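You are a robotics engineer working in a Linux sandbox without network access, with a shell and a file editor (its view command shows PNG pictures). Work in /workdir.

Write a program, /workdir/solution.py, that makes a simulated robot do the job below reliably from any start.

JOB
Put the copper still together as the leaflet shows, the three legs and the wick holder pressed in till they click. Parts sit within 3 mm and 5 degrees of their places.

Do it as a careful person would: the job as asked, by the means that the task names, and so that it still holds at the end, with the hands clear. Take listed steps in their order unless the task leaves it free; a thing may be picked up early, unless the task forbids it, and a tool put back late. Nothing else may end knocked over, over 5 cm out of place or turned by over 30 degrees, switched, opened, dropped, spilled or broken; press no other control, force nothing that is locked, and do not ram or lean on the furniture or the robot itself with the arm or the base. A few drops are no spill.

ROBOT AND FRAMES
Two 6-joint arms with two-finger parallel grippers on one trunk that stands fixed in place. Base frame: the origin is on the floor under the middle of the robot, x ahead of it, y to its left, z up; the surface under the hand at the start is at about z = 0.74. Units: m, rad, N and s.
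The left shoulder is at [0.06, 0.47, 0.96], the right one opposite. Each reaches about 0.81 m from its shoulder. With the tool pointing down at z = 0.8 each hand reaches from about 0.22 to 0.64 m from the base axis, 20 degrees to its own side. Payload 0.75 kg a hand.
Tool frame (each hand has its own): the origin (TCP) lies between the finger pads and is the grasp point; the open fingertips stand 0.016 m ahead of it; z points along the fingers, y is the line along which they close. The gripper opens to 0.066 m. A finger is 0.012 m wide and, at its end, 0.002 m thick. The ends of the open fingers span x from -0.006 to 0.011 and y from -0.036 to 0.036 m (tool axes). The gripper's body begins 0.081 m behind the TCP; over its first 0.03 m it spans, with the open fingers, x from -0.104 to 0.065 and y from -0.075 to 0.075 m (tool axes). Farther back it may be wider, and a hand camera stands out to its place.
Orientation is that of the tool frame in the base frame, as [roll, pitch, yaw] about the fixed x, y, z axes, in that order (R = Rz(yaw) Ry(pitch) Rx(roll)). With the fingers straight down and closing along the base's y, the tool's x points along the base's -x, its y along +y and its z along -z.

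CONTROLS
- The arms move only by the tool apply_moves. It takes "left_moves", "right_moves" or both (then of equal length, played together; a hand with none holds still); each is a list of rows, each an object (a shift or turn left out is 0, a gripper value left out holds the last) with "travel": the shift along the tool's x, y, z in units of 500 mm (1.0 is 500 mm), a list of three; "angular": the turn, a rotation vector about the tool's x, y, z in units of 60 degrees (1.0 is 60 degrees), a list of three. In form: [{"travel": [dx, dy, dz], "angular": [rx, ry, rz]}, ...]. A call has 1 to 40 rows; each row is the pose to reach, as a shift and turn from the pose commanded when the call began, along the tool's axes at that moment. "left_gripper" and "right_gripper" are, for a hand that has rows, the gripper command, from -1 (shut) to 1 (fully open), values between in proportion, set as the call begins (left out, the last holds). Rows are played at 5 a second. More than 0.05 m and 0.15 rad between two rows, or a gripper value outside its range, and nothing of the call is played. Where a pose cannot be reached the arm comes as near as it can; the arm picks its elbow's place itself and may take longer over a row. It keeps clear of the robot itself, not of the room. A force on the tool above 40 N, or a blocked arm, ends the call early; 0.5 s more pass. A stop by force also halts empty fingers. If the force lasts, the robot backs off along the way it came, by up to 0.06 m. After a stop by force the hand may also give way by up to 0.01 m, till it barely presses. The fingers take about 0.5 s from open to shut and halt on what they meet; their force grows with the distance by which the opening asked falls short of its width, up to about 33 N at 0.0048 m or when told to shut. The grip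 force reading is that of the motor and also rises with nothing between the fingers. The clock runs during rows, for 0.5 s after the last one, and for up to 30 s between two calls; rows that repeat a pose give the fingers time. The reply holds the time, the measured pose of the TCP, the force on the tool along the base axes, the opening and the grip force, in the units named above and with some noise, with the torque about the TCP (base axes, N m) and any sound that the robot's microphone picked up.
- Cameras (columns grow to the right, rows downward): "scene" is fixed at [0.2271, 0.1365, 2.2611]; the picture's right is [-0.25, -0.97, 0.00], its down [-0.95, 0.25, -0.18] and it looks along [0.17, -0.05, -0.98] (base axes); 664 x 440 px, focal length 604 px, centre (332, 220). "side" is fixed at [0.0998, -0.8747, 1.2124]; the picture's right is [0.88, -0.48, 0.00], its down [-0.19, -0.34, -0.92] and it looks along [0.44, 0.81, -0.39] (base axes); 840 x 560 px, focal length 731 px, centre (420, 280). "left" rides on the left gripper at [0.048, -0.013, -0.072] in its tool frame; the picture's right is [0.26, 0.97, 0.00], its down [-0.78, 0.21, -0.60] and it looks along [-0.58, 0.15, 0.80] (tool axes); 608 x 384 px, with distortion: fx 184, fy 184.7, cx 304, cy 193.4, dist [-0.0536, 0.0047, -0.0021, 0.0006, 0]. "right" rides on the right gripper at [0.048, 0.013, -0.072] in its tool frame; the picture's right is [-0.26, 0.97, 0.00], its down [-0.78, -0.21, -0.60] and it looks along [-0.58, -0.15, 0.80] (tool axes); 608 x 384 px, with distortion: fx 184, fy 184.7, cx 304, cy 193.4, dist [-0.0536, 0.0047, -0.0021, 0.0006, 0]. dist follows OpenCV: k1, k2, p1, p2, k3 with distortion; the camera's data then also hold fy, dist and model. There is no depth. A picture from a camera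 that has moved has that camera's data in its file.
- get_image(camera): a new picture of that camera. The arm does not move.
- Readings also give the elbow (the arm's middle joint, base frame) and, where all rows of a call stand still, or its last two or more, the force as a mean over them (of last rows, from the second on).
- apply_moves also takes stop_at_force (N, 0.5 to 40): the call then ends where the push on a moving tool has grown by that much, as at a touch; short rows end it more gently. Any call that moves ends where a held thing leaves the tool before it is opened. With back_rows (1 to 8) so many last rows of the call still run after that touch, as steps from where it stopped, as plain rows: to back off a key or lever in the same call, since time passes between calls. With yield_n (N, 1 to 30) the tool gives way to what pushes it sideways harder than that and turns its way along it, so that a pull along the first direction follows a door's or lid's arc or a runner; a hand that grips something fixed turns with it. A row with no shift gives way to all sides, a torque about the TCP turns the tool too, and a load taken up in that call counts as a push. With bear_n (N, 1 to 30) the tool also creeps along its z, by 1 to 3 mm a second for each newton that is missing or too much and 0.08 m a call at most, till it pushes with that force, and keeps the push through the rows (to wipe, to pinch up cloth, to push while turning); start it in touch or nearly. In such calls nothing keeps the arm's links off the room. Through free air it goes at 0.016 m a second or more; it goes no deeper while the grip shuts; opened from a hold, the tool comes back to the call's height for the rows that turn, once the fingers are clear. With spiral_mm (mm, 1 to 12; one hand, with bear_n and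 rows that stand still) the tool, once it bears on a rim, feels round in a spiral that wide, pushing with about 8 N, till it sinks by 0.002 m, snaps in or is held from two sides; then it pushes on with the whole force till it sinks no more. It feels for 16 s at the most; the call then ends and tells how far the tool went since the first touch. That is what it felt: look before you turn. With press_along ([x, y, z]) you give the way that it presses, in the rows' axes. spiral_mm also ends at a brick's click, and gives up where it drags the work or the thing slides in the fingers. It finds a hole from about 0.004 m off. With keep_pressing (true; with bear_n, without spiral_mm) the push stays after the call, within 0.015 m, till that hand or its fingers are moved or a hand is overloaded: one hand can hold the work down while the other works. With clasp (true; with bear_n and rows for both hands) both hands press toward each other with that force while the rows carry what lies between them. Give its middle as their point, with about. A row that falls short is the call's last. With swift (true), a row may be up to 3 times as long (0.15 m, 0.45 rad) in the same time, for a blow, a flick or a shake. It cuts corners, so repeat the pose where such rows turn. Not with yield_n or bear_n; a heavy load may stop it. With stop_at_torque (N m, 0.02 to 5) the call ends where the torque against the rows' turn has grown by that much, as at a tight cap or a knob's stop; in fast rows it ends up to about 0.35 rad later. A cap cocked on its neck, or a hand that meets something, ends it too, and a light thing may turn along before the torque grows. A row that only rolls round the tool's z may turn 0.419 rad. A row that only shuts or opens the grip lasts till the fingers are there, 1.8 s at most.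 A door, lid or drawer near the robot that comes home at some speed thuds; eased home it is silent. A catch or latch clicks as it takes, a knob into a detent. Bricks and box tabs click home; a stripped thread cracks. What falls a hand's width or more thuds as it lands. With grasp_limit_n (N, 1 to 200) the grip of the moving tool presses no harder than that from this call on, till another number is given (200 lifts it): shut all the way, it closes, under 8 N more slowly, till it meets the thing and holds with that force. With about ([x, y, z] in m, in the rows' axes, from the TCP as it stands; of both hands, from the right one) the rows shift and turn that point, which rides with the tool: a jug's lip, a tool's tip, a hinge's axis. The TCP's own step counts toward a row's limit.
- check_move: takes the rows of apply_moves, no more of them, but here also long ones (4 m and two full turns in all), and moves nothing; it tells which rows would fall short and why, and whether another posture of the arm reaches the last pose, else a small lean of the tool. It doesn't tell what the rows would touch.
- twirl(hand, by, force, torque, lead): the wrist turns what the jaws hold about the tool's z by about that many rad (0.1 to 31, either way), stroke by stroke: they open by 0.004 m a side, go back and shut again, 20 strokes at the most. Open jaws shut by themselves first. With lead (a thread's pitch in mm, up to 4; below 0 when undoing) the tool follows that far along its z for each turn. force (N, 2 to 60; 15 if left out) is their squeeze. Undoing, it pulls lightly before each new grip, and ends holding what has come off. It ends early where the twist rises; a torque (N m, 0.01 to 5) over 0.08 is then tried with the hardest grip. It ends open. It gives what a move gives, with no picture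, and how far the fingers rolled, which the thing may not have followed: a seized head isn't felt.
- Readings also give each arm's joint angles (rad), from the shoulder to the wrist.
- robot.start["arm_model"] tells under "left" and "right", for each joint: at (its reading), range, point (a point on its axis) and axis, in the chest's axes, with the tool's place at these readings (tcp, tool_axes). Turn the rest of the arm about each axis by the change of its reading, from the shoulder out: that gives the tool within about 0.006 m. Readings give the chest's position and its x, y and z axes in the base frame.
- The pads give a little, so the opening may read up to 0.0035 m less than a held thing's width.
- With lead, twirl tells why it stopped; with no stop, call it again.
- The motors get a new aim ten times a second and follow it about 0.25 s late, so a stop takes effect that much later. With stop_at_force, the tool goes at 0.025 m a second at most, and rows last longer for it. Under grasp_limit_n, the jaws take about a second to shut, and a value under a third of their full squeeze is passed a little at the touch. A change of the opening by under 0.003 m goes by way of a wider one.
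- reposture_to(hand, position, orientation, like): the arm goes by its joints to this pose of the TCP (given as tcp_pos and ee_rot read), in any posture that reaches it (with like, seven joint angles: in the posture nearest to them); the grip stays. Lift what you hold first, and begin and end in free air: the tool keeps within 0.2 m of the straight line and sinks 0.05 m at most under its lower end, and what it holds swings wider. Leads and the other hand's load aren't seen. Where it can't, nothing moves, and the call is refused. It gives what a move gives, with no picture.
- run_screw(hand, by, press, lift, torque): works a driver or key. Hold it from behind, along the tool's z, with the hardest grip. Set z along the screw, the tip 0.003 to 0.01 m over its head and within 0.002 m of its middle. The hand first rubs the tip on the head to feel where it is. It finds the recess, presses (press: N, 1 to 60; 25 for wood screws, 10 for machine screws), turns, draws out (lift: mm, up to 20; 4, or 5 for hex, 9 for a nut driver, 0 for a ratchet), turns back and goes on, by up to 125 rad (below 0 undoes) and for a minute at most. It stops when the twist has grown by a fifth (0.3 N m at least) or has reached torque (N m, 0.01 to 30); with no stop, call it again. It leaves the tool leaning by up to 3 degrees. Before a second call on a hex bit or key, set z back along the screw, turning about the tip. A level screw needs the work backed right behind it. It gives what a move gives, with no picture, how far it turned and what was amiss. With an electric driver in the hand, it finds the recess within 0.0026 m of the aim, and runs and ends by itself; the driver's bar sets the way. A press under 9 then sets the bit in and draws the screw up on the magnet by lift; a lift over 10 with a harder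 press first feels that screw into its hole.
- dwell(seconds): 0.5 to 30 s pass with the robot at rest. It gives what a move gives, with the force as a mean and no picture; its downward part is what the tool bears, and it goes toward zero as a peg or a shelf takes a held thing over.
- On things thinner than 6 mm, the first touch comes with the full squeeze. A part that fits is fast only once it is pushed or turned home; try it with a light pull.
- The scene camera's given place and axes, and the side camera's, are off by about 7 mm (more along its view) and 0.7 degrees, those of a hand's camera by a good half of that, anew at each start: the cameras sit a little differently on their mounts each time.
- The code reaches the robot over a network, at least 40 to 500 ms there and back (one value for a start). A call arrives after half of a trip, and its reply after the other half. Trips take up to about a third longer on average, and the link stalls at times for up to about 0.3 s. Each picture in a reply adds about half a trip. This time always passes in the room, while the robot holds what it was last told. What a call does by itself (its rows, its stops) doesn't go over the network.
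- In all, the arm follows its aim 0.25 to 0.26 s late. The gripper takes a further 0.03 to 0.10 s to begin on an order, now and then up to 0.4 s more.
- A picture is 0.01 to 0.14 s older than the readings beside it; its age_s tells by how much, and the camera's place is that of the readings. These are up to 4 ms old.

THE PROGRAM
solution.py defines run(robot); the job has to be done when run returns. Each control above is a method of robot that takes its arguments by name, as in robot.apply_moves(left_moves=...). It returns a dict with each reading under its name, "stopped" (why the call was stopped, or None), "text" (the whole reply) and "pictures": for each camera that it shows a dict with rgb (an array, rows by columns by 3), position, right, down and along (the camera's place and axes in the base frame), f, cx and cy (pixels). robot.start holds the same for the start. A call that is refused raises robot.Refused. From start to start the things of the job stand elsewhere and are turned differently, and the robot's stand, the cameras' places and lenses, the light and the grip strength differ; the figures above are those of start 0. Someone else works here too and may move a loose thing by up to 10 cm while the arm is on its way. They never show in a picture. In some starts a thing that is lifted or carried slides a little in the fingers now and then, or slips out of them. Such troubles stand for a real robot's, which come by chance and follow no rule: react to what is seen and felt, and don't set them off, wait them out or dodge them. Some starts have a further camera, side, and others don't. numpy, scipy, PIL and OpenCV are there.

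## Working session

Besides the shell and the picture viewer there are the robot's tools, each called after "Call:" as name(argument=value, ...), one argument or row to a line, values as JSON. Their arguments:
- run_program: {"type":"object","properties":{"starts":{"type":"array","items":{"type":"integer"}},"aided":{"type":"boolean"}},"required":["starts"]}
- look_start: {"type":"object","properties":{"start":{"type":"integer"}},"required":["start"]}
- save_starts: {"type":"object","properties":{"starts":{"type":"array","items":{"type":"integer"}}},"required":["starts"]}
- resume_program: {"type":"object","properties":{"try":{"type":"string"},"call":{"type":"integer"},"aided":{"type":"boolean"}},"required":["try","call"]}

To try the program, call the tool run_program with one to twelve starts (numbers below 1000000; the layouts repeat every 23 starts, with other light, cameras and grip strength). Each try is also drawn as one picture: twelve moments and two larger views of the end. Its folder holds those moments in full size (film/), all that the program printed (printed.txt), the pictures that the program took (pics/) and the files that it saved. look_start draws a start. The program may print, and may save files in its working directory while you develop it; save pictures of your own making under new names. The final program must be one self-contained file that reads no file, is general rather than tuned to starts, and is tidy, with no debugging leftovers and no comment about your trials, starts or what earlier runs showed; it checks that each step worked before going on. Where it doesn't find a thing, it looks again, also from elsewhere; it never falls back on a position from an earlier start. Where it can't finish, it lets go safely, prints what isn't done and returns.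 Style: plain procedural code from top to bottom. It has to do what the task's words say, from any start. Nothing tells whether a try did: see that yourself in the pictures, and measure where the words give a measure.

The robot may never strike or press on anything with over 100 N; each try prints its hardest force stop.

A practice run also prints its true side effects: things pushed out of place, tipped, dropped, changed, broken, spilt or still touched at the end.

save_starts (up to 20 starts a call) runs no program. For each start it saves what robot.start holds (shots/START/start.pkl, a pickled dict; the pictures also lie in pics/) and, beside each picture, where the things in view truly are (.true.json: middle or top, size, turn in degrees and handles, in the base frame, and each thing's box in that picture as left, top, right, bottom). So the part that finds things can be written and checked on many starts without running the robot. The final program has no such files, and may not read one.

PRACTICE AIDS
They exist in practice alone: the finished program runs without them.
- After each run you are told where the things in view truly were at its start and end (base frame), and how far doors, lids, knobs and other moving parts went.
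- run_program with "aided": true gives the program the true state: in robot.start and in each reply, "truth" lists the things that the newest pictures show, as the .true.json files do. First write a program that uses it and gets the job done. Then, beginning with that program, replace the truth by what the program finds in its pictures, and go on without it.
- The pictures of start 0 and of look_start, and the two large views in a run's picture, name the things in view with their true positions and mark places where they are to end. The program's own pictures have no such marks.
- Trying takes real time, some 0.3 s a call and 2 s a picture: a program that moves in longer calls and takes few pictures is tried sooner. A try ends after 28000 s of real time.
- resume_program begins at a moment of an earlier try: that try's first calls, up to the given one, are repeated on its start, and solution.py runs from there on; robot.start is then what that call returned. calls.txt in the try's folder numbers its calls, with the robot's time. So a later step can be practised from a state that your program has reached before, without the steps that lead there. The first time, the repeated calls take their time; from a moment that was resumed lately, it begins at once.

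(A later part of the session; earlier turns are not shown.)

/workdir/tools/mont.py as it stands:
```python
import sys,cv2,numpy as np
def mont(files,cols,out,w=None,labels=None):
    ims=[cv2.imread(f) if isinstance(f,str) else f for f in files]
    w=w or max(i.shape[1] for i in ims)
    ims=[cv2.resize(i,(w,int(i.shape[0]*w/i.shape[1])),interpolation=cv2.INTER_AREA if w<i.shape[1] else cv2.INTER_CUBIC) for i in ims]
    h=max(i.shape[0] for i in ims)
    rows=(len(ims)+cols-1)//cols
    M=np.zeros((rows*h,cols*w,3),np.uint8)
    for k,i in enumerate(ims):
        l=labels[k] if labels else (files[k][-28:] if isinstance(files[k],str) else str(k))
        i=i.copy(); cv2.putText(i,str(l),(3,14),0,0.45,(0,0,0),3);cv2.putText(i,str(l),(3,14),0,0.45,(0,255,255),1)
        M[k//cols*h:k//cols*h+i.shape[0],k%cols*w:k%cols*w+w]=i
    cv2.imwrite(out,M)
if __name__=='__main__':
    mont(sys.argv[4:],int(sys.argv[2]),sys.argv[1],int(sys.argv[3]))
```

```bash
cd /workdir; cat src/a_geom.py src/b_shapes.py
```

```text
import cv2
import numpy as np
from scipy.linalg import block_diag
from scipy.spatial import ConvexHull

MM, DEG = 0.001, np.pi / 180
TABLE = 0.74
EYE = np.eye(4)
X, Y, Z = np.eye(3)


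# ---------------------------------------------------------------- poses

def unit(v):
    return v / (np.linalg.norm(v, axis=-1, keepdims=True) + 1e-12)


def cross(a, b):
    return np.stack([a[..., 1] * b[..., 2] - a[..., 2] * b[..., 1], a[..., 2] * b[..., 0] - a[..., 0] * b[..., 2],
                     a[..., 0] * b[..., 1] - a[..., 1] * b[..., 0]], -1)


def rot(w):
    return cv2.Rodrigues(np.asarray(w, float))[0]


def rotvec(R):
    w = np.array([R[2, 1] - R[1, 2], R[0, 2] - R[2, 0], R[1, 0] - R[0, 1]]) / 2
    return w if R.trace() > 2.9999 else cv2.Rodrigues(np.ascontiguousarray(R))[0][:, 0]


def frame(p=(0, 0, 0), R=None):
    T = np.eye(4)
    T[:3, 3] = p
    if R is not None:
        T[:3, :3] = R
    return T


def inv(T):
    return frame(-T[:3, :3].T @ T[:3, 3], T[:3, :3].T)


def apply(T, P):
    if T.ndim == 2 or np.ndim(P) == 1:
        return np.asarray(P) @ T[..., :3, :3].swapaxes(-1, -2) + T[..., :3, 3]
    return P @ T[..., :3, :3].swapaxes(-1, -2) + T[..., None, :3, 3]


def turn_about(point, w):
    R = rot(w)
    return frame(point - R @ point, R)


def screw(twist):
    """The rigid motion of a twist (shift of the origin, turn)."""
    v, w = twist[:3], twist[3:]
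    a = max(np.linalg.norm(w), 1e-4)
    wv = cross(w, v)
    return frame(v + (1 - np.cos(a)) / a ** 2 * wv + (a - np.sin(a)) / a ** 3 * cross(w, wv), rot(w))


def twist_of(T):
    return np.r_[T[:3, 3], rotvec(T[:3, :3])]


def adjoint(T):
    """Takes twists from a frame's own axes and origin to those of its parent."""
    A = np.zeros((6, 6))
    A[:3, :3] = A[3:, 3:] = T[:3, :3]
    A[:3, 3:] = cross(T[:3, 3], T[:3, :3].T).T
    return A


def about(axis, a):
    """Frames turned by the angles a about the x, y or z axis (0, 1 or 2)."""
    T = np.zeros(np.shape(a) + (4, 4)) + EYE
    i, j = (axis + 1) % 3, (axis + 2) % 3
    T[..., i, i] = T[..., j, j] = np.cos(a)
    T[..., j, i], T[..., i, j] = np.sin(a), -np.sin(a)
    return T


def blend(A, B, u):
    """The pose a fraction u of the straight way from A to B."""
    return frame(A[:3, 3] + u * (B - A)[:3, 3], rot(u * rotvec(B[:3, :3] @ A[:3, :3].T)) @ A[:3, :3])


def angle(a, b):
    return np.arctan2(np.linalg.norm(cross(a, b), axis=-1), np.sum(a * b, axis=-1))


def swing(a, b):
    """The shortest turn that takes direction a to direction b."""
    axis = cross(a, b)
    if np.linalg.norm(axis) < 1e-9:
        axis = cross(a, X if abs(a[0]) < 0.9 else Y)
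    return rot(unit(axis) * angle(a, b))


def heading(v):
    return np.arctan2(v[..., 1], v[..., 0])


def level(a):
    return np.stack([np.cos(a), np.sin(a), np.zeros_like(a, float)], -1)


def wrap(a):
    return (a + np.pi) % (2 * np.pi) - np.pi


def at(x=0.0, y=0.0, z=0.0, yaw=0.0):
    """A frame from millimetres and degrees."""
    return frame(np.array([x, y, z]) * MM, rot(Z * np.radians(yaw)))


# ---------------------------------------------------------------- solids

COPPER, BRASS, GREEN, STEEL, WHITE, BROWN, WALNUT, PINE, PAPER, DARK, NOTHING = range(11)


def lathe(rows, place=EYE, drawn=True):
    """A turned solid. Rows are (radius, height[, material from this crease on]) in mm, anticlockwise round its section."""
    P = np.array([row[:2] for row in rows], float) * MM
    stuff = []
    for row in rows:
        stuff.append(row[2] if len(row) > 2 else stuff[-1])
    stuff = np.array(stuff)
    step = np.roll(P, -1, 0) - P
    normal = unit(np.c_[step[:, 1], -step[:, 0]])
    crease = (np.sum(normal * np.roll(normal, 1, 0), 1) < 0.8) | np.array([len(row) > 2 for row in rows])
    middle = np.array([0, 0, (P[:, 1].min() + P[:, 1].max()) / 2])
    return dict(kind='lathe', P=P, step=step, normal=normal, crease=crease, stuff=stuff, place=place, drawn=drawn,
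                face=np.flatnonzero(2 * P[:, 0] + step[:, 0] > 0), hides=True,
                middle=apply(place, middle), radius=np.hypot(P[:, 0], P[:, 1] - middle[2]).max())


def tube(a, b, radius, stuff):
    a, b = np.array(a, float), np.array(b, float)
    length = np.linalg.norm(b - a)
    solid = lathe([(0, 0, stuff), (radius, 0), (radius, length), (0, length)], frame(a * MM, swing(Z, unit(b - a))))
    solid['crease'][:] = False
    solid['ends'] = False
    return solid


def hull(points, stuff, drawn=True, hides=True):
    """A convex solid from its corners in mm."""
    P = np.array(points, float) * MM
    H = ConvexHull(P)
    lines = []
    for i, corners in enumerate(H.simplices):
        for k, j in enumerate(H.neighbors[i]):
            if j > i and H.equations[i, :3] @ H.equations[j, :3] < 0.99999:
                lines.append([*P[np.delete(corners, k)], H.equations[i, :3], H.equations[j, :3]])
    middle = (P.min(0) + P.max(0)) / 2
    return dict(kind='hull', P=P, planes=np.unique(H.equations.round(7), axis=0), lines=np.array(lines), stuff=stuff,
                place=EYE, drawn=drawn, hides=hides, middle=middle, radius=np.linalg.norm(P - middle, axis=1).max())


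def block(xs, ys, zs, stuff, **more):
    return hull([(x, y, z) for x in xs for y in ys for z in zs], stuff, **more)


def mark(points, normal=Z):
    """A line drawn on a flat face, such as the mouth of a hole."""
    P = np.array(points, float) * MM
    lines = np.array([[a, b, normal, normal] for a, b in zip(P, P[1:])])
    return dict(kind='mark', P=P, lines=lines, place=EYE, drawn=True, hides=False, middle=P.mean(0),
                radius=np.linalg.norm(P - P.mean(0), axis=1).max())


def mouth(x, y, z, radius):
    solid = lathe([(radius, z, DARK), (radius + 0.01, z), (radius, z + 0.01)], at(x, y))
    solid.update(hides=False, crease=np.array([True, False, False]), ends=False, face=np.array([], int))
    return solid


def pierce(solid, origin, rays):
    """Distance along each ray to the solid, and the material there (solid's own frame)."""
    if solid['kind'] == 'hull':
        planes = solid['planes']
        rate = rays @ planes[:, :3].T + 1e-12
        t = -(planes[:, :3] @ origin + planes[:, 3]) / rate
        near = np.where(rate < 0, t, -np.inf).max(1)
        far = np.where(rate > 0, t, np.inf).min(1)
        return np.where((near < far) & (near > 0), near, np.inf), np.full(len(rays), solid['stuff'])
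    k = solid['face']
    P, step, (nr, nz) = solid['P'][k], solid['step'][k], solid['normal'][k].T
    c = nr * P[:, 0] + nz * (P[:, 1] - origin[2])
    flat, dot, dz = rays[:, :1] ** 2 + rays[:, 1:2] ** 2, rays[:, :2] @ origin[:2, None], rays[:, 2:]
    home = origin[:2] @ origin[:2]
    A = nr ** 2 * flat - (nz * dz) ** 2 + 1e-14
    B = nr ** 2 * dot + nz * c * dz
    root = B ** 2 - A * (nr ** 2 * home - c ** 2)
    t = (-B - np.sign(nr) * np.sqrt(np.maximum(root, 0))) / A
    r = np.sqrt(np.maximum(home + t * (2 * dot + t * flat), 0)) - P[:, 0]
    z = origin[2] + t * dz - P[:, 1]
    along = (r * step[:, 0] + z * step[:, 1]) / np.sum(step ** 2, 1)
    t = np.where((root > -1e-12) & (t > 0) & (np.abs(along - 0.5) <= 0.5) & (np.abs(r * nr + z * nz) < 1e-5), t, np.inf)
    return t.min(1), solid['stuff'][k][t.argmin(1)]


def distance(solid, P):
    """How far points lie outside a solid (solid's own frame); below zero inside it."""
    if solid['kind'] == 'hull':
        return np.max(P @ solid['planes'][:, :3].T + solid['planes'][:, 3], 1)
    k = solid['face']
    off = np.c_[np.hypot(P[:, 0], P[:, 1]), P[:, 2]][:, None] - solid['P'][k]
    step = solid['step'][k]
    along = np.clip(np.sum(off * step, 2) / np.sum(step ** 2, 1), 0, 1)
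    gap = np.sqrt(np.min(np.sum((off - along[..., None] * step) ** 2, 2), 1))
    u = off[..., 1] / (step[:, 1] + 1e-12)
    within = np.sum((u >= 0) & (u < 1) & (off[..., 0] < u * step[:, 0]), 1) % 2 == 1
    return np.where(within, -gap, gap)


def skin(solids, spacing=0.012):
    """Points spread over the surface of some solids."""
    points = []
    for solid in solids:
        if solid['kind'] == 'hull':
            a, b = solid['lines'][:, 0], solid['lines'][:, 1]
            k, u = spread(np.round(np.linalg.norm(b - a, axis=1) / spacing).astype(int))
            points += [solid['P'], a[k] + u[:, None] * (b - a)[k]]
        elif solid['hides']:
            k, u = spread(np.round(np.linalg.norm(solid['step'], axis=1) / spacing).astype(int))
            rings = np.vstack([solid['P'], solid['P'][k] + u[:, None] * solid['step'][k]])
            k, u = spread(np.ceil(2 * np.pi * rings[:, 0] / spacing + 0.1).astype(int))
            points.append(apply(solid['place'], level(2 * np.pi * u) * rings[k, :1] + Z * rings[k, 1:]))
    points = np.vstack(points)
    return points[np.unique(np.round(points / spacing * 1.5), axis=0, return_index=True)[1]]


def cast(bodies, origin, rays):
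    """For each ray: distance, material and index of the first body that it meets. A body is (solids, pose)."""
    depth, stuff, which = np.full(len(rays), np.inf), np.full(len(rays), NOTHING), np.full(len(rays), -1)
    for i, (solids, T) in enumerate(bodies):
        o, d = (origin - T[:3, 3]) @ T[:3, :3], rays @ T[:3, :3]
        for solid in solids:
            if not solid['hides']:
                continue
            to = solid['middle'] - o
            gap = to @ to - solid['radius'] ** 2
            near = np.flatnonzero(d @ to > np.sqrt(gap)) if gap > 0 else np.arange(len(d))
            if len(near):
                S = solid['place']
                t, s = pierce(solid, (o - S[:3, 3]) @ S[:3, :3], d[near] @ S[:3, :3])
                first = t < depth[near]
                depth[near[first]], stuff[near[first]], which[near[first]] = t[first], s[first], i
    return depth, stuff, which


def spread(counts):
    """For runs of the given lengths: the run of each sample and its fraction along that run."""
    run = np.repeat(np.arange(len(counts)), counts)
    return run, (np.arange(len(run)) - (np.cumsum(counts) - counts)[run] + 0.5) / counts[run]


def outline(solid, eye, spacing):
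    """Points on the creases and outlines that face an eye (solid's own frame), their tangents and which are outlines."""
    if solid['kind'] != 'lathe':
        a, b, n1, n2 = solid['lines'].transpose(1, 0, 2)
        f1, f2 = np.sum(n1 * (eye - a), 1) > 0, np.sum(n2 * (eye - a), 1) > 0
        sharp = (np.sum(n1 * n2, 1) < 0.8) | (solid['kind'] == 'mark')
        keep = (f1 != f2) | (f1 & sharp)
        a, b, rim = a[keep], b[keep], (f1 != f2)[keep]
        run, u = spread(np.round(np.linalg.norm(b - a, axis=1) / spacing).astype(int))
        return a[run] + u[:, None] * (b - a)[run], unit(b - a)[run], rim[run]
    P, step, (nr, nz) = solid['P'], solid['step'], solid['normal'].T
    out, toward = np.hypot(eye[0], eye[1]) + 1e-9, heading(eye)
    lean = nz * (eye[2] - P[:, 1]) - nr * P[:, 0]
    k, u = spread(np.where(P[:, 0] > 0, np.maximum(8, np.round(2 * np.pi * P[:, 0] / spacing)), 0).astype(int))
    phi = 2 * np.pi * u
    f1, f2 = (nr[j] * out * np.cos(phi) + lean[j] > 0 for j in (k, k - 1))
    convex = (np.roll(nr, 1) * nz - np.roll(nz, 1) * nr)[k] > 0
    rim = (f1 != f2) & convex & solid.get('ends', True)
    keep = rim | (solid['crease'][k] & ((f1 & f2) | (len(solid['face']) == 0)))
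    k, phi, rim = k[keep], phi[keep] + toward, rim[keep]
    c, s = np.cos(phi), np.sin(phi)
    points, tangents = [np.c_[P[k, 0] * c, P[k, 0] * s, P[k, 1]]], [np.c_[-s, c, 0 * c]]
    sides = np.array([j for j in solid['face'] if nr[j] > 0.05 and abs(lean[j]) < nr[j] * out], int)
    j, u = spread(np.round(np.linalg.norm(step[sides], axis=1) / spacing + 0.1).astype(int))
    j = sides[j]
    for sign in (1, -1):
        phi = toward + sign * np.arccos(-lean[j] / (nr[j] * out))
        c, s, (r, z) = np.cos(phi), np.sin(phi), (P[j] + u[:, None] * step[j]).T
        points.append(np.c_[r * c, r * s, z])
        tangents.append(unit(np.c_[step[j, 0] * c, step[j, 0] * s, step[j, 1]]))
    return np.vstack(points), np.vstack(tangents), np.r_[rim, np.ones(2 * len(j), bool)]


# ---------------------------------------------------------------- the kit, in mm

def square(x, y, half, zs, stuff):
    return block((x - half, x + half), (y - half, y + half), zs, stuff)


def finger(side):
    """One finger in the tool's frame with the grip shut; its inner face slopes away from the tip."""
    def face(x, z, off=0.0):
        return x, side * (0.2 + 0.093 * (16 - z) + off), z

    tip = [face(8.8, 16), face(-1.4, 16)]
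    back = [face(8.8, 16, 1), (18.5, side * 20.1, -30)]
    root = [(x, side * y, z) for x, z in ((20, -40), (25, -44), (27.5, -50), (26.5, -57), (20, -85), (-22, -85), (-24, -55))
            for y in (6, 26)]
    return [hull(tip + back + [face(-1.4, 16, 1), face(19.5, -38), face(-24.3, -50), (19.5, side * 23, -38),
                               (-24.3, side * 26, -50), face(-24, -60), face(20, -60)], DARK, drawn=False),
            hull(root, DARK, drawn=False),
            mark([face(19.5, -38), *tip, face(-24.3, -50)], -side * Y),
            mark([face(10.7, -42), face(2.6, -2.1), face(-15.2, -53)], -side * Y), mark(back, X)]


POT_AXIS, COOLER_AXIS, BASE_TOP = np.array([-65.0, -4.0]), np.array([80.0, -4.0]), 22.2
LEG_HOLES = 44 * level(np.radians([90, 210, 330]))[:, :2]
LEGS = ('first leg', 'second leg', 'third leg')
LEG = [lathe([(0, 0, STEEL), (4.5, 0), (5.5, 1), (5.5, 12.2, GREEN), (8, 12.2), (8, 78), (3.9, 78, STEEL), (3.9, 85.5),
              (2.5, 87), (0, 87)])]
SOLIDS = {
    'base': [block((-135, 135), (-66, 66), (0, BASE_TOP), WALNUT), mouth(*POT_AXIS, BASE_TOP, 24.5),
             mouth(*COOLER_AXIS, BASE_TOP, 18.6), *[mouth(*POT_AXIS + hole, BASE_TOP, 5.9) for hole in LEG_HOLES],
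             square(80, 48, 7.9, (BASE_TOP, 141.3), BRASS), square(80, 48, 4.9, (141.3, 174), BRASS),
             mark([(x, y, BASE_TOP) for x, y in ((-18, -59.2), (52, -59.2), (52, -44.7), (-18, -44.7), (-18, -59.2))])],
    'left tray': [block((-125, 125), (-160, 160), (0, 8), PINE), block((-108, 108), (108, 141.6), (8, 21.8), PINE),
                  mouth(38.2, 125, 21.8, 6.4), mouth(86, 125, 21.8, 3.4),
                  *[block((-111, -1), (y - 2.8, y + 2.8), (8, 16.5), PINE) for y in (-115, -65)]],
    'right tray': [block((-125, 125), (-160, 160), (0, 8), PINE), square(-71.8, 130, 13.8, (8, 49), PINE),
                   square(73.2, 130, 13.8, (8, 21.6), PINE), square(88.1, 50, 21.9, (8, 19.7), PINE),
                   square(80.1, -60, 17.9, (8, 23.9), PINE)],
    'leaflet': [hull([(x, y + k, z) for x in (-220, 220) for y, z in ((0, 0), (114, 267)) for k in (0, 2)], PAPER),
                hull([(x, y, z) for x in (-200, 200) for y, z in ((5, 0), (100, 220), (170, 0))], PAPER, drawn=False)],
    'burner': [lathe([(0, 0, STEEL), (23, 0), (24, 1), (24, 26), (22, 28.4, STEEL), (11, 32.2), (11, 38), (6.3, 38),
                      (6.3, 26), (0, 26)])],
    'wick holder': [lathe([(0, 0, BRASS), (5, 0), (6, 1), (6, 8.2), (11.8, 8.2), (11.8, 17), (4, 17), (4, 20),
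                           (3.4, 20, WHITE), (3.4, 27), (2.4, 28), (0, 28)])],
    **{leg: LEG for leg in LEGS},
    'ring': [lathe([(33, 0, GREEN), (54, 0), (54, 5), (33, 5)]), *[mouth(*hole, 5, 4.5) for hole in LEG_HOLES]],
    'pot': [lathe([(0, 0, COPPER), (30.9, 0), (30.9, 4.3), (39.1, 11), (41.5, 20), (41.7, 29), (40.5, 37), (37, 45),
                   (29.3, 53.5), (28.4, 54, BRASS), (28.4, 70), (26, 70), (26, 55, COPPER), (38, 29), (30, 5), (0, 5)])],
    'grid': [lathe([(0, 0, STEEL), (25, 0), (25, 1.7), (3.3, 1.7), (3.3, 14.8), (7, 14.8), (7, 25), (6, 26), (0, 26)])],
    'column': [lathe([(23, 0, BRASS), (24.8, 0), (25.6, 0.8), (25.6, 9.5, COPPER), (28.4, 9.5), (28.4, 46), (26.5, 46),
                      (26.5, 11.5, BRASS), (23, 9.5)])],
    'onion head': [lathe([(0, 0, BRASS), (24.6, 0), (25.4, 0.8), (25.4, 10.4, COPPER), (29, 10.5), (30.5, 14), (30.9, 20),
                          (28.9, 26), (23.6, 32), (12.9, 37.5), (9.5, 42.1, BRASS), (9.5, 53), (7.2, 53),
                          (5.1, 51.5), (5.1, 40), (0, 40)])],
    'bottle': [lathe([(0, 0, BROWN), (17, 0), (18, 1), (18, 36), (17.2, 41.5), (8.8, 48.8), (8.8, 60), (6, 60), (6, 45),
                      (0, 45)])],
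    'funnel': [lathe([(0, 0, WHITE), (4.3, 0), (4.3, 13.8), (8.4, 14), (19, 27.2), (19, 36), (16.7, 36), (16.7, 28.2),
                      (0, 15)])],
    'bracket': [lathe([(29.8, 0, GREEN), (36, 0), (36, 7.6), (29.8, 7.6)]), square(0, 52, 10.9, (0, 30), GREEN),
                block((-7, 7), (33, 43), (0, 7.6), GREEN, drawn=False),
                mark([(5.2 * a, 52 + 5.2 * b, 30) for a, b in ((1, 1), (1, -1), (-1, -1), (-1, 1), (1, 1))])],
    'cooling pot': [lathe([(0, 0, COPPER), (3.5, 0), (3.5, 9.8), (25.5, 9.8), (28.7, 11.8), (28.7, 44.3, BRASS), (33, 44.3),
                           (33, 47.5), (28.7, 47.5, COPPER), (28.7, 78), (27.5, 78), (27.5, 11.8), (0, 11.8)])],
    'coil': [lathe([(21, 0.4, COPPER), (22, 0.4), (24, 1.4), (25, 3.4), (25, 49.5), (24, 51.5), (22, 52.5), (20, 51.5),
                    (19, 49.5), (19, 3)]),
             lathe([(0, 68, COPPER), (4, 68, BRASS), (9.5, 72.1), (9.5, 88), (7.2, 88), (5.2, 86.5), (5.2, 74), (0, 74)])],
    'pipe': [lathe([(0, 26, BRASS), (4.5, 26), (4.5, 35), (8.1, 35), (8.1, 37.2), (7.3, 37.2, COPPER), (7.3, 69.8),
                    (4.1, 69.8), (4.1, 58), (0, 58)], at(-72.5)),
             lathe([(0, 0, BRASS), (4.5, 0), (4.5, 9.7), (8.1, 9.7), (8.1, 12), (6.2, 12, COPPER), (6.2, 19), (5.7, 21),
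                    (5.7, 29.7), (0, 29.7)], at(72.5)),
             tube((-68.5, 0, 48.2), (-27, 0, 50.8), 5.7, COPPER), tube((-27, 0, 50.8), (68, 0, 34.7), 5.7, COPPER),
             tube((68, 0, 34.7), (72.5, 0, 29.7), 5.7, COPPER)],
    'thermometer': [lathe([(0, 0, STEEL), (2.5, 0), (2.5, 13.9), (15, 13.9), (15, 23, WHITE), (0, 23)])],
}
FURNITURE = ('left tray', 'right tray', 'leaflet')
PARTS = [name for name in SOLIDS if name != 'base' and name not in FURNITURE]
ROUND = [name for name in PARTS if name not in ('ring', 'bracket', 'pipe')]
SKIN = {name: skin(solids) for name, solids in SOLIDS.items()}
MIDDLE = {name: Z * (P[:, 2].min() + P[:, 2].max()) / 2 for name, P in SKIN.items()}
MIDDLE['base'] = Z * BASE_TOP * MM
SIZE = {name: np.linalg.norm(P - MIDDLE[name], axis=1).max() for name, P in SKIN.items()}

FINGERS = {side: finger(side) for side in (1, -1)}
GRIPPER = [block((-28, 28), (-72, 72), (-112, -81), DARK, drawn=False), block((-25, 30), (-60, 60), (-81, -66), DARK, drawn=False),
           block((-104, -28), (-28, 28), (-140, -81), DARK, drawn=False), block((-36, 36), (-36, 36), (-215, -112), DARK, drawn=False)]
LIMB = [block((-35, 35), (-35, 35), (0, 300), DARK, drawn=False)]
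```

```bash
cd /workdir; cat src/c_model.py src/d_fit.py src/e_find.py
```

```text
# ---------------------------------------------------------------- the arm's geometry

HANDS = ('left', 'right')
SHOULDER = {'left': frame((0.06, 0.47, 0.96)), 'right': frame((0.06, -0.47, 0.96))}
UPPER_ARM, FOREARM, WRIST_TO_TCP = np.array([0.0595, 0, 0.3]), 0.3, 0.1998
LOWEST, HIGHEST = np.array([-2.9, -1.6, 0.5, -2.9, 0.2, -2.9]), np.array([2.9, 1.17, 2.9, 2.9, 2.12, 2.9])


def links(q):
    """Frames of the upper arm, forearm and tool, seen from the shoulder."""
    upper = about(2, q[..., 0]) @ about(1, q[..., 1])
    fore = upper @ frame(UPPER_ARM) @ about(1, q[..., 2])
    wrist = fore @ frame(Z * FOREARM) @ about(2, q[..., 3]) @ about(1, q[..., 4]) @ about(2, q[..., 5])
    return upper, fore, wrist @ frame(Z * WRIST_TO_TCP)


def joints_for(T):
    """Joint angles for tool poses seen from the shoulder, elbow up; not a number where out of reach."""
    wrist = T[..., :3, 3] - WRIST_TO_TCP * T[..., :3, 2]
    out, up, upper = np.hypot(wrist[..., 0], wrist[..., 1]), wrist[..., 2], np.linalg.norm(UPPER_ARM)
    crook = np.arctan2(UPPER_ARM[0], UPPER_ARM[2])
    cosine = (out ** 2 + up ** 2 - upper ** 2 - FOREARM ** 2) / (2 * upper * FOREARM)
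    bend = np.arccos(np.where(np.abs(cosine) < 1, cosine, np.nan))
    lift = np.arctan2(out, up) - np.arctan2(FOREARM * np.sin(bend), upper + FOREARM * np.cos(bend))
    M = about(1, -lift - bend) @ about(2, -heading(wrist)) @ T
    return np.stack([heading(wrist), lift - crook, bend + crook, np.arctan2(M[..., 1, 2], M[..., 0, 2]),
                     np.arccos(np.clip(M[..., 2, 2], -1, 1)), np.arctan2(M[..., 2, 1], -M[..., 2, 0])], -1)


def joint_twists(q):
    """The twist that each joint gives the tool, as columns, in the shoulder's frame."""
    upper, fore, tool = links(q)
    wrist = apply(fore, Z * FOREARM)
    axes = np.array([Z, upper[:3, 1], upper[:3, 1], fore[:3, 2], (fore @ about(2, q[3]))[:3, 1], tool[:3, 2]])
    return np.c_[cross(np.array([0 * Z, 0 * Z, fore[:3, 3], wrist, wrist, wrist]), axes), axes].T


# ---------------------------------------------------------------- what is believed
# Every thing, camera and arm has a pose in its parent's frame and six entries in one shared covariance.
# An arm is a chain: root, joints (with their offsets), flange, and the hand itself, whose pose is a passing error.

POSE, PARENT, SLOT = {}, {}, {}
COV = np.zeros((6 * 38, 6 * 38))
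JOINTS, OPENING = {}, {}


def enter(name, T, shifts, turns, parent=None):
    """Takes a thing into the model afresh, this uncertain (mm, degrees) along and about its own axes."""
    k = SLOT.setdefault(name, slice(6 * len(SLOT), 6 * len(SLOT) + 6))
    POSE[name], PARENT[name] = T, parent
    COV[k, :] = COV[:, k] = 0
    doubt(name, shifts, turns)


def doubt(name, shifts, turns):
    sigma = np.r_[np.ones(3) * shifts * MM, np.ones(3) * turns * DEG * [1, 1, name not in ROUND]]
    COV[SLOT[name], SLOT[name]] += np.diag(sigma ** 2)


def world(name, joints=None):
    if name is None:
        return EYE
    T = POSE[name]
    if T.ndim == 1:
        T = links((joints or JOINTS)[name.split()[0]] + T)[2]
    return world(PARENT[name], joints) @ T


def centre(name):
    return apply(world(name), MIDDLE[name])


def basis(name, joints=None):
    """How the errors of the model move a thing: a twist in the world for each of them."""
    if name is None:
        return np.zeros((6, len(COV)))
    B = basis(PARENT[name], joints)
    if POSE[name].ndim == 1:
        B[:, SLOT[name]] = adjoint(world(PARENT[name])) @ joint_twists((joints or JOINTS)[name.split()[0]] + POSE[name])
    else:
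        B[:, SLOT[name]] = adjoint(world(name, joints))
    return B


def correct(x):
    for name, T in POSE.items():
        POSE[name] = T + x[SLOT[name]] if T.ndim == 1 else T @ screw(x[SLOT[name]])


def hand_over(name, parent):
    """Lets a thing ride with another parent from now on."""
    T, F = world(name), np.eye(len(COV))
    F[SLOT[name]] = adjoint(inv(T)) @ (basis(name) - basis(parent))
    COV[:] = F @ COV @ F.T
    POSE[name], PARENT[name] = inv(world(parent)) @ T, parent


def rides_with(name, parent):
    return name is not None and (name == parent or rides_with(PARENT[name], parent))


def held(hand):
    return next((name for name in PARTS if PARENT.get(name) == hand), None)


def tool_at(hand, q):
    return POSE[hand + ' root'] @ links(q + POSE[hand + ' joints'])[2] @ POSE[hand + ' flange'] @ POSE[hand]


def reach(hand, T):
    """The joint readings that truly put the tool at these poses."""
    return joints_for(inv(POSE[hand + ' root']) @ T @ inv(POSE[hand + ' flange'] @ POSE[hand])) - POSE[hand + ' joints']


def allowed(q):
    return np.all((q > LOWEST) & (q < HIGHEST), -1)


def things():
    return [name for name in POSE if name in SOLIDS]


def arm_bodies(hand, joints, opening):
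    tool, (upper, fore, _) = world(hand, joints), POSE[hand + ' root'] @ np.array(links(joints[hand]))
    return {hand + ' finger': (FINGERS[1], tool @ frame(Y * opening / 2)), hand + ' thumb': (FINGERS[-1], tool @ frame(-Y * opening / 2)),
            hand + ' gripper': (GRIPPER, tool), hand + ' forearm': (LIMB, fore),
            hand + ' upper arm': (LIMB, upper @ frame(R=swing(Z, unit(UPPER_ARM))))}


def scenery(view):
    """All known bodies as they stood when a picture was taken."""
    bodies = {name: (SOLIDS[name], world(name, view['joints'])) for name in things()}
    for hand in HANDS:
        bodies.update(arm_bodies(hand, view['joints'], view['opening'][hand]))
    return bodies


# ---------------------------------------------------------------- pictures

def camera_pose(picture):
    u, _, vt = np.linalg.svd(np.array([picture['right'], picture['down'], picture['along']], float).T)
    return frame(picture['position'], u @ vt)


def make_view(camera, picture):
    return dict(eye=camera + ' eye', joints=dict(JOINTS), opening=dict(OPENING), rgb=np.asarray(picture['rgb'], np.uint8),
                f=np.array([picture['f'], picture.get('fy', picture['f'])]), c=np.array([picture['cx'], picture['cy']]) - 0.5,
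                dist=np.array(picture.get('dist', np.zeros(5)), float), size=np.array(np.shape(picture['rgb'])[1::-1]))


def posed(view):
    """The view with its camera where the model now has it, and its picture as brightness and two hues."""
    if 'tones' not in view:
        mix = np.array([[1 / 3, 1 / 3, 1 / 3], [1.3, -1.3, 0], [0, 0.8, -0.8]])
        view['tones'] = cv2.GaussianBlur(cv2.transform(view['rgb'].astype(np.float32), mix), (0, 0), 0.6)
    return dict(view, T=world(view['eye'], view['joints']))


def project(view, P):
    P = apply(inv(view['T']), P)
    depth = np.maximum(P[..., 2], 1e-3)
    x, y = P[..., 0] / depth, P[..., 1] / depth
    k1, k2, p1, p2, k3 = view['dist']
    r = np.minimum(x * x + y * y, 9)
    grow = 1 + r * (k1 + r * (k2 + r * k3))
    return np.stack([x * grow + 2 * p1 * x * y + p2 * (r + 2 * x * x),
                     y * grow + p1 * (r + 2 * y * y) + 2 * p2 * x * y], -1) * view['f'] + view['c']


def inside(view, uv, margin=3):
    return np.all((uv > margin) & (uv < view['size'] - 1 - margin), axis=-1)


def sample(image, uv):
    uv = uv.astype(np.float32)
    return cv2.remap(image, uv[..., 0], uv[..., 1], cv2.INTER_LINEAR, borderMode=cv2.BORDER_REPLICATE)


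def edges_of(body, eye, spacing):
    """A body's creases and outlines as seen from an eye: points, and the way across the edge at each."""
    solids, T = body
    points, tangents = [np.zeros((0, 3))], [np.zeros((0, 3))]
    for solid in solids:
        if solid['drawn']:
            S = T @ solid['place']
            p, t, _ = outline(solid, apply(inv(S), eye), spacing * max(np.linalg.norm(apply(T, solid['middle']) - eye), 0.06))
            points.append(apply(S, p))
            tangents.append(t @ S[:3, :3].T)
    P = np.vstack(points)
    side = cross(unit(P - eye), np.vstack(tangents))
    keep = np.linalg.norm(side, axis=1) > 0.25
    return P[keep], unit(side[keep])


def unhidden(bodies, eye, P, side, owner, pixel):
    """Which edge points an eye really sees, with pixels that wide (rad)."""
    ray, far = unit(P - eye), np.linalg.norm(P - eye, axis=1)
    rays = unit(np.vstack([ray - 0.8 * pixel * side, ray + 0.8 * pixel * side]))
    depth, _, which = (a.reshape(2, -1) for a in cast(bodies, eye, rays))
    slack = 0.3 * MM + far * pixel
    return (depth.max(0) > far - slack) & np.any(which == owner, 0) & ~np.any((which != owner) & (depth < far - 3 * slack), 0)


def edges_in(view, bodies, names, spacing):
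    """The edges of the named bodies that a view should show: points, pixels, normals in the picture and owners."""
    eye, pixel, order = view['T'][:3, 3], 1 / view['f'][0], list(bodies)
    found = [edges_of(bodies[name], eye, spacing * pixel) for name in names]
    owner = np.repeat([order.index(name) for name in names], [len(P) for P, _ in found])
    P, side = (np.vstack(a) for a in zip(*found))
    uv = project(view, P)
    keep = np.flatnonzero(inside(view, uv) & (unit(P - eye) @ view['T'][:3, 2] > 0.3))
    keep = keep[unhidden(bodies.values(), eye, P[keep], side[keep], owner[keep], pixel)]
    P, uv = P[keep], uv[keep]
    along = unit(project(view, P + 1e-4 * cross(side[keep], unit(P - eye))) - uv)
    return P, uv, along[:, ::-1] * [-1, 1], np.array(order)[owner[keep]]


def edge_peaks(view, uv, normal, width):
    """Across each edge sample, the places and strengths of the picture's edges."""
    step = 0.5 if width < 7 else 1.0
    offsets = np.arange(-width - 2 * step, width + 2.1 * step, step)
    normal = normal[:, None]
    line = uv[:, None] + offsets[:, None] * normal
    before, on, after = (sample(view['tones'], line + k * normal[..., ::-1] * [-1, 1]) for k in (-1.2, 0, 1.2))
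    mean = (before + on + after) / 3
    across = np.sum((mean[:, 2:] - mean[:, :-2]) ** 2, -1) / (2 * step) ** 2
    skew = np.sum((after - before)[:, 1:-1] ** 2, -1) / 2.4 ** 2
    g = np.sqrt(across)
    a, b, c = g[:, :-2], g[:, 1:-1], g[:, 2:]
    strength = np.where((b > a) & (b >= c), (across / (across + 6 * skew + 30))[:, 1:-1], 0)
    place = offsets[2:-2] + step * np.clip((c - a) / (2 * (2 * b - a - c) + 1e-6), -0.5, 0.5)
    best = np.argsort(-strength, 1)[:, :5]
    return np.take_along_axis(place, best, 1), np.take_along_axis(strength, best, 1)


def in_sight(view, bodies, name):
    """Whether a body may be in a view, and large enough there to be of use."""
    if name not in SOLIDS:
        return view['eye'].split()[0] == name.split()[0]
    to = apply(bodies[name][1], MIDDLE[name]) - view['T'][:3, 3]
    far = np.linalg.norm(to)
    half = np.arctan(np.linalg.norm(view['size'] / view['f']) / 2) + 0.1
    return SIZE[name] / far * view['f'][0] > 5 and angle(to, view['T'][:3, 2]) < half + np.arcsin(min(1, SIZE[name] / far))


def fit(views, names, widths=(6, 3), x=None):
    """Finds the errors of the model that lay the named bodies' edges on the edges in the pictures. Changes nothing."""
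    x = np.zeros(len(COV)) if x is None else x
    kept, result = dict(POSE), dict(x=0 * x, score=-np.inf, count={}, match={}, pairs=[])
    for width in widths:
        correct(x)
        pairs, rows, twists, peaks = [], [], [], []
        for view in map(posed, views):
            bodies = scenery(view)
            seen = [name for name in names if in_sight(view, bodies, name)]
            if not seen:
                continue
            P, uv, normal, owner = edges_in(view, bodies, seen, 2.5 if width < 7 else 4)
            if len(P) == 0:
                continue
            slope = np.stack([np.sum((project(view, P + 1e-5 * e) - uv) * normal, 1) for e in np.eye(3)], 1) * 1e5
            place, strength = edge_peaks(view, uv, normal, width)
            eye = basis(view['eye'], view['joints'])
            for name in np.unique(owner):
                k = owner == name
                pairs.append((str(name), view['eye'], int(k.sum())))
                rows.append(np.c_[slope[k], cross(P[k], slope[k])])
                twists.append(basis(name if name in SOLIDS else name.split()[0], view['joints']) - eye)
                peaks.append((place[k], strength[k]))
        POSE.update(kept)
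        if not pairs:
            return result
        counts = np.array([count for _, _, count in pairs])
        first, pair = np.cumsum(counts) - counts, np.repeat(np.arange(len(pairs)), counts)
        G, B = np.vstack(rows), np.vstack(twists)
        place, strength = (np.vstack(a) for a in zip(*peaks))
        S, before = B @ COV @ B.T, B @ x
        place = place + np.sum(G * before.reshape(-1, 6)[pair], 1)[:, None]
        # Neighbouring samples err together, so each body counts as only so many of them.
        worth = (1 / (4 + counts / 30))[pair]
        y = before
        for sigma in np.geomspace(width / 2.2, max(0.55, width / 6), 8):
            like = strength * np.exp(-0.5 * ((place - np.sum(G * y.reshape(-1, 6)[pair], 1)[:, None]) / sigma) ** 2)
            share = like / (like.sum(1, keepdims=True) + 0.15) * (worth / sigma ** 2)[:, None]
            H = block_diag(*np.add.reduceat(G[:, :, None] * (G * share.sum(1)[:, None])[:, None], first))
            g = np.add.reduceat(G * np.sum(share * place, 1)[:, None], first).ravel()
            pull = np.linalg.solve(np.eye(len(S)) + H @ S, g)
            y = y + 1.3 * (S @ pull - y)
        x = COV @ B.T @ pull
    hit = np.max(strength * np.exp(-0.5 * ((place - np.sum(G * (S @ pull).reshape(-1, 6)[pair], 1)[:, None]) / 0.8) ** 2), 1)
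    owner = np.array([name for name, _, _ in pairs])[pair]
    return dict(x=x, B=B, S=S, H=H, g=g, pairs=pairs, hits=np.add.reduceat(hit, first) / counts,
                count={str(name): int(np.sum(owner == name)) for name in np.unique(owner)},
                match={str(name): float(hit[owner == name].mean()) for name in np.unique(owner)},
                score=float(np.sum(worth * np.log((hit + 0.15) / 0.35)) - pull @ S @ pull / 2))


def best_fit(views, names, tries, widths):
    """The best of several fits, begun at errors drawn from the model's own uncertainty."""
    values, vectors = np.linalg.eigh(COV)
    draws = np.random.default_rng(0).normal(size=(tries, len(COV))) * np.sqrt(np.maximum(values, 0)) @ vectors.T
    draws[0] = 0
    return max((fit(views, names, widths, x) for x in draws), key=lambda result: result['score'])


def accept(result, least=0.25):
    """Takes a fit into the model, leaving out the bodies whose edges were not found."""
    if result['pairs']:
        use = np.repeat([hit > least and count > 7 for hit, (_, _, count) in zip(result['hits'], result['pairs'])], 6)
        H, gain = result['H'] * use, COV @ result['B'].T
        solve = np.linalg.inv(np.eye(len(H)) + H @ result['S'])
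        correct(gain @ solve @ (result['g'] * use))
        COV[:] -= gain @ solve @ H @ gain.T
        COV[:] = (COV + COV.T) / 2
    return result


# ---------------------------------------------------------------- searching pictures for a thing
# A picture is unrolled round the plumb line through its camera. A thing then looks the same all along a row,
# so one template for each row and attitude scores every place on the table.

BENCH = np.stack(np.meshgrid(np.arange(0.22, 0.86, 0.003), np.arange(-0.68, 0.68, 0.003)), -1).reshape(-1, 2)
DIRECTIONS, EDGE_POINTS, COLOUR_POINTS = 8, 48, 16
TEMPLATES = {}


def colour_odds(rgb):
    """For each material, how much each pixel's colour speaks for it (-1 to 1)."""
    return np.zeros((NOTHING + 1,) + rgb.shape[:2], np.float32)


def unroll(view, masks):
    """A view's evidence for edges of each direction and for each material, by angle from the plumb line and bearing."""
    view = posed(view)
    eye, step = view['T'][:3, 3], 1 / view['f'][0]
    widest = min(1.2, np.arctan((np.linalg.norm(BENCH - eye[:2], axis=1).max() + 0.2) / (eye[2] - TABLE)))
    columns = 4 * int(np.pi / 2 * 0.8 * np.sin(widest) / step)
    down, bearing = (np.arange(int(widest / step))[:, None] + 0.5) * step, np.arange(columns) * 2 * np.pi / columns
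    rays = np.sin(down)[..., None] * level(bearing) - np.cos(down)[..., None] * Z
    uv = project(view, eye + rays)
    bodies = [body for name, body in scenery(view).items() if name not in SOLIDS or name in masks]
    hidden = np.isfinite(cast(bodies, eye, rays[::4, ::4].reshape(-1, 3))[0]).reshape(-1, columns // 4)
    hidden = cv2.dilate(np.kron(hidden, np.ones((4, 4))).astype(np.uint8), np.ones((5, 5)))[:len(down)]
    shown = inside(view, uv) & (rays @ view['T'][:3, 2] > 0.35) & (hidden == 0)
    tones = sample(view['tones'], uv)
    a = cv2.Sobel(tones, -1, 0, 1) / 8
    b = cv2.Sobel(tones, -1, 1, 0) / 8 * (step * columns / (2 * np.pi * np.sin(down))).astype(np.float32)[..., None]
    aa, ab, bb = (np.einsum('ijk,ijk->ij', u, v) for u, v in ((a, a), (a, b), (b, b)))
    maps = []
    for turn in np.arange(DIRECTIONS) * np.pi / DIRECTIONS:
        c, s = np.float32([np.cos(turn), np.sin(turn)])
        across = c * c * aa + 2 * c * s * ab + s * s * bb
        maps.append(cv2.dilate(across / (across + 6 * (aa + bb - across) + 25), np.ones((3, 3))))
    clutter = cv2.blur(np.mean(maps, 0), (15, 15))
    maps = [np.log((m + 0.12) / (0.3 + 0.6 * clutter)) for m in maps] + [sample(m, uv) for m in colour_odds(view['rgb'])]
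    maps = np.pad(np.clip(np.array(maps) * shown * 60, -127, 127).astype(np.int8), ((0, 0), (0, 1), (0, 0)))
    return dict(eye=eye, step=step, columns=columns, shown=shown, maps=np.concatenate([maps, maps], 2))


def template(name, tilt, yaw, down, far):
    """Edge points and coloured points about a thing's middle, as seen from that angle off the plumb line along +x."""
    key = (name, round(tilt, 2), round(yaw, 3), round(down / 0.17), round(np.log(far) / 0.6))
    if key not in TEMPLATES:
        down, far = key[3] * 0.17, np.exp(key[4] * 0.6)
        body = SOLIDS[name], about(2, yaw) @ about(0, tilt) @ frame(-MIDDLE[name])
        eye = far * (np.cos(down) * Z - np.sin(down) * X)
        P, side = edges_of(body, eye, SIZE[name] / 14 / far)
        keep = np.flatnonzero(unhidden([body], eye, P, side, 0, 1.2 * MM / far))
        length = len(keep) * SIZE[name] / 14
        keep = keep[np.linspace(0, len(keep) - 1, EDGE_POINTS).astype(int)]
        k = np.arange(120) + 0.5
        spots = SIZE[name] * np.sqrt(k / 120)[:, None] * level(k * 2.4) @ swing(Z, unit(eye)).T
        depth, stuff, _ = cast([body], eye, unit(spots - eye))
        hit = np.flatnonzero(np.isfinite(depth))
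        hit = hit[np.linspace(0, 0.9 * (len(hit) - 1), COLOUR_POINTS).astype(int)]
        TEMPLATES[key] = np.vstack([P[keep], eye + unit(spots - eye)[hit] * depth[hit, None]]), side[keep], stuff[hit], length
    return TEMPLATES[key]


def score_places(name, sheet, tilt, turns, places):
    """One view's evidence for a thing with its middle at each place, for each of so many turns about the upright."""
    step, columns, to = sheet['step'], sheet['columns'], places - sheet['eye']
    row = np.round(np.arctan2(np.hypot(to[:, 0], to[:, 1]), -to[:, 2]) / (2 * step)).astype(int)
    column = np.round(heading(to) / (4 * np.pi) * columns).astype(int) % (columns // 2)
    last = len(sheet['shown'])
    seen = np.flatnonzero((2 * row < last) & sheet['shown'][np.minimum(2 * row, last - 1), 2 * column])
    scores = np.zeros((turns, len(places)), np.float32)
    if len(seen) == 0:
        return scores
    rows, index = np.unique(row[seen], return_inverse=True)
    down = rows * 2 * step
    far = -np.mean(to[seen, 2]) / np.cos(down)
    lines = np.lib.stride_tricks.sliding_window_view(sheet['maps'], columns, axis=2)[..., ::2]
    by_turn = np.zeros((turns, len(rows), columns // 2), np.float32)
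    for turn in range(turns):
        P, side, stuff, length = map(np.array, zip(*[template(name, tilt, 2 * np.pi * turn / turns, *at_row) for at_row in zip(down, far)]))
        P = unit(P + (far[:, None] * (np.sin(down)[:, None] * X - np.cos(down)[:, None] * Z))[:, None])
        round_way = level(heading(P[:, :EDGE_POINTS]) + np.pi / 2)
        across = np.arctan2(np.sum(side * round_way, 2), np.sum(side * cross(P[:, :EDGE_POINTS], round_way), 2))
        layer = np.c_[np.round(across / np.pi * DIRECTIONS).astype(int) % DIRECTIONS, DIRECTIONS + stuff]
        found = lines[layer, np.minimum(np.arccos(-P[..., 2]) / step, last).astype(int),
                      np.round(heading(P) / (2 * np.pi) * columns).astype(int) % columns]
        count = length / far / step / 2.5
        by_turn[turn] = (found[:, :EDGE_POINTS].sum(1, np.int16) / EDGE_POINTS + found[:, EDGE_POINTS:].sum(1, np.int16) / COLOUR_POINTS
                         ) * (count / (4 + count / 30) / 60)[:, None]
    turn = (np.arange(turns)[:, None] - np.round(heading(to[seen]) / (2 * np.pi) * turns).astype(int)) % turns
    scores[:, seen] = by_turn[turn, index, column[seen]]
    return scores


def ground(xy):
    """The height of the table, or of the tray or base that lies there."""
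    height = np.full(np.shape(xy)[:-1], TABLE)
    for name in ('left tray', 'right tray', 'base'):
        if name in POSE:
            corner, T = SOLIDS[name][0]['P'].max(0), world(name)
            height[np.all(np.abs((xy - T[:2, 3]) @ T[:2, :2]) < corner[:2], -1)] = TABLE + corner[2]
    return height


def rest_height(name, tilt):
    """How high a thing's middle is when it rests on a flat face with that tilt."""
    return -np.min((skin(SOLIDS[name], 0.004) - MIDDLE[name]) @ about(0, tilt)[2, :3])


def other_rests(name):
    """The tilts at which a part can lie, from the sides of its section's hull."""
    if name not in ROUND:
        return [np.pi] + [np.pi / 2, -np.pi / 2] * (name == 'pipe')
    section = np.vstack([solid['P'] for solid in SOLIDS[name]])
    section = section[ConvexHull(section).vertices]
    sides = np.roll(section, -1, 0) - section
    tilts = []
    for side in sides[np.argsort(-np.linalg.norm(sides, axis=1))]:
        if np.linalg.norm(side) > 6 * MM and heading(side) > 0.5 and all(abs(heading(side) - t) > 0.3 for t in tilts):
            tilts.append(heading(side))
    return tilts


def proposals(name, sheets, tilt, spots, count):
    """The likeliest poses of a thing with that tilt, among some spots on the bench."""
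    floor = np.full(len(spots), TABLE) if name not in PARTS else ground(spots)
    places = np.c_[spots, floor + (rest_height(name, tilt) if name in PARTS else MIDDLE[name][2])]
    swept = SIZE[name] * (np.sin(tilt) if name in ROUND else 1)
    turns = max(1, int(2 * np.pi * swept / 0.008))
    scores = sum(score_places(name, sheet, tilt, turns, places) for sheet in sheets)
    best, found = scores.max(0), []
    for _ in range(count):
        k = best.argmax()
        yaw = 2 * np.pi * scores[:, k].argmax() / turns
        found.append((float(best[k]), frame(places[k]) @ about(2, yaw) @ about(0, tilt) @ frame(-MIDDLE[name])))
        best[np.linalg.norm(spots - spots[k], axis=1) < 0.02] = -np.inf
    return found
```

```bash
cd /workdir; cat tools/core.py tools/t1.py tools/geo.py tools/truth.py
```

```text
import sys,pickle,json,glob,time,os
sys.path[:0]=['/workdir/tools']
from geo import pics,load
from mont import mont
for f in sorted(glob.glob('/workdir/src/[a-h]_*.py')): exec(compile(open(f).read(),f,'exec'))
np.set_printoptions(precision=2,suppress=True,linewidth=170)
from scipy.spatial.transform import Rotation
FULL={'still base':'base','spirit burner':'burner','pot ring':'ring','copper pot':'pot','herb grid':'grid','herb column':'column','onion head':'onion head','catch bottle':'bottle','porcelain funnel':'funnel','cooler bracket':'bracket','cooling pot':'cooling pot','cooling coil':'coil','swan neck pipe':'pipe','thermometer':'thermometer','wick holder':'wick holder','stand leg':'first leg'}
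def true_pose(t):
    n=FULL[t['name']];T=frame(t['centre'],rot(Z*np.radians(t['yaw'])))
    return T@frame([0,-0.0135 if n=='bracket' else 0,-t['size'][2]/2])
def drawn(view,names=None,scale=1,gamma=0.8,bodies=None,box=None):
    v=posed(view);B=bodies or scenery(v);names=[n for n in (names or things()) if n in B and (n not in SOLIDS or in_sight(v,B,n))]
    im=(255*(v['rgb'][...,::-1]/255)**gamma).astype(np.uint8);o=np.zeros(2)
    if box is not None:
        c,size=box;u=project(v,c);r=max(12,size/2/np.linalg.norm(c-v['T'][:3,3])*v['f'][0]/max(0.5,unit(c-v['T'][:3,3])@v['T'][:3,2]));n=scale;s=n/(2*r);f=-1 if v['T'][2,1]>0 else 1
        M=np.array([[s*f,0,n/2-s*f*u[0]],[0,s*f,n/2-s*f*u[1]]]);sz=(n,n)
    else: M=np.array([[scale,0,(scale-1)/2],[0,scale,(scale-1)/2]],float);sz=tuple((v['size']*scale).astype(int))
    im=cv2.warpAffine(im,M,sz,flags=cv2.INTER_CUBIC)
    if names:
        for u in edges_in(v,B,names,3)[1]@M[:,:2].T+M[:,2]: cv2.circle(im,(int(u[0]*16),int(u[1]*16)),14,(255,60,0),-1,cv2.LINE_AA,4)
    return im
MOUNT={'left':frame([.0483,-.0128,-.0727],rot([-.5437,-.4187,1.2642])),'right':frame([.0482,.0129,-.0724],rot([-.4481,-.5824,1.7593]))}
def boot(r):
    POSE.clear();PARENT.clear();SLOT.clear();COV[:]=0
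    for h in HANDS:
        enter(h+' root',SHOULDER[h],(5,2,1.5),(0.3,0.6,0.1));enter(h+' joints',np.zeros(6),(12,8,8),(1.8,1.5,2.2),h+' root')
        enter(h+' flange',EYE,1,0.4,h+' joints');enter(h,EYE,0.35,0.08,h+' flange');enter(h+' eye',MOUNT[h],(3,3,4.5),0.3,h)
    setr(r)
def setr(r):
    for h in HANDS:
        JOINTS[h]=joints_for(inv(SHOULDER[h])@frame(r[h+'_tcp_pos'],Rotation.from_euler('xyz',r[h+'_ee_rot']).as_matrix()));OPENING[h]=r[h+'_opening']
from core import *
ims=[]
for s in map(int,sys.argv[1:]):
    r=load(s);boot(r);p=r['pictures']['scene'];enter('scene eye',camera_pose(p),(5,5,8),0.6);v=make_view('scene',p)
    t0=time.time();sh=unroll(v,());print(s,'unroll',round(time.time()-t0,2),sh['maps'].shape,end=' ')
    for n in ('left tray','right tray','base','leaflet'):
        t0=time.time();c=proposals(n,[sh],0,BENCH[::1],3);print(n,[round(a,1) for a,_ in c],round(time.time()-t0,1),end='; ')
        enter(n,c[0][1],(8,8,0.2),(0.1,0.1,2))
    print(flush=True);ims.append(drawn(v))
mont(ims,3,'v/a.png',600)
import numpy as np, pickle, cv2, json
from scipy.spatial.transform import Rotation as Rot
np.set_printoptions(precision=4,suppress=True,linewidth=160)
def ray(p,u,v):
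    if 'dist' in p:
        K=np.array([[p['f'],0,p['cx']],[0,p['fy'],p['cy']],[0,0,1]])
        x,y=cv2.undistortPointsIter(np.array([[[u,v]]],float),K,np.array(p['dist'],float),None,None,(3,50,1e-9))[0,0]
    else: x,y=(u-p['cx'])/p['f'],(v-p['cy'])/p['f']
    d=x*np.array(p['right'])+y*np.array(p['down'])+np.array(p['along'])
    return np.array(p['position']),d/np.linalg.norm(d)
def tri(obs):
    A=np.zeros((3,3));b=np.zeros(3)
    for p,u,v in obs:
        o,d=ray(p,u,v);M=np.eye(3)-np.outer(d,d);A+=M;b+=M@o
    return np.linalg.solve(A,b)
def onz(p,u,v,z):
    o,d=ray(p,u,v);return o+d*(z-o[2])/d[2]
def load(s): return pickle.load(open(f'/workdir/shots/{s}/start.pkl','rb'))
def proj(p,X):
    X=np.asarray(X,float)-np.array(p['position']);z=X@np.array(p['along']);x=X@np.array(p['right'])/z;y=X@np.array(p['down'])/z
    if 'dist' in p:
        k1,k2,p1,p2,k3=p['dist'];r=x*x+y*y;f=1+k1*r+k2*r*r+k3*r**3
        x,y=x*f+2*p1*x*y+p2*(r+2*x*x),y*f+p1*(r+2*y*y)+2*p2*x*y
    uv=np.stack([p['cx']+p['f']*x,p['cy']+p.get('fy',p['f'])*y],-1);uv[z<=0.005]=-1e4
    return uv
def plane(p,o,a,b,w,h,res):
    u,v=np.meshgrid(np.arange(w)*res,np.arange(h)*res)
    uv=proj(p,np.array(o)+u[...,None]*np.array(a)+v[...,None]*np.array(b)).astype(np.float32)
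    return cv2.remap(p['rgb'][...,::-1],uv[...,0],uv[...,1],cv2.INTER_CUBIC)
def zoom(p,X,size,n=400,gamma=1):
    o=np.array(p['position']);d=np.array(X,float)-o;d/=np.linalg.norm(d)
    a=np.cross(d,[0,0,1.]);a/=np.linalg.norm(a);b=np.cross(d,a)
    im=plane(p,np.array(X)-(a+b)*size/2,a,b,n,n,size/n)
    return np.clip(255*(im/255.)**gamma,0,255).astype(np.uint8)
def pics(run):
    L=pickle.load(open(f'/workdir/runs/{run}/log.pkl','rb'));out=[]
    for l in L:
        if l['kind']=='pic':
            p=dict(l['g']['pictures'][l['cam']]);p.update(tag=l.get('tag'),cam=l['cam'],truth=l['g'].get('truth'),r=l['r']);out.append(p)
    return out
import json,glob,sys
def truth(s):
    d={}
    for f in sorted(glob.glob(f'/workdir/shots/{s}/pics/*.true.json')):
        for t in json.load(open(f))['things']:
            k=t['name']
            if k=='stand leg':
                if any(n.startswith('stand leg') and v['centre']==t['centre'] for n,v in d.items()): continue
                k=k+str(sum(n.startswith('stand leg') for n in d))
            d.setdefault(k,t)
    return d
if __name__=='__main__':
    T={s:truth(s) for s in range(23)}
    names=sorted({n for s in T for n in T[s]})
    for n in names:
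        print(n, [T[s][n]['size'] for s in T if n in T[s]][0], set(tuple(T[s][n]['size']) for s in T if n in T[s]).__len__())
        print('   ', ' | '.join(f"{s}:{T[s][n]['centre'][0]*1000:.0f},{T[s][n]['centre'][1]*1000:.0f},{T[s][n]['centre'][2]*1000:.0f} y{T[s][n]['yaw']:.0f}"+(f" T{T[s][n]['tilt']}" if T[s][n]['tilt'] else '') for s in T if n in T[s]))
```

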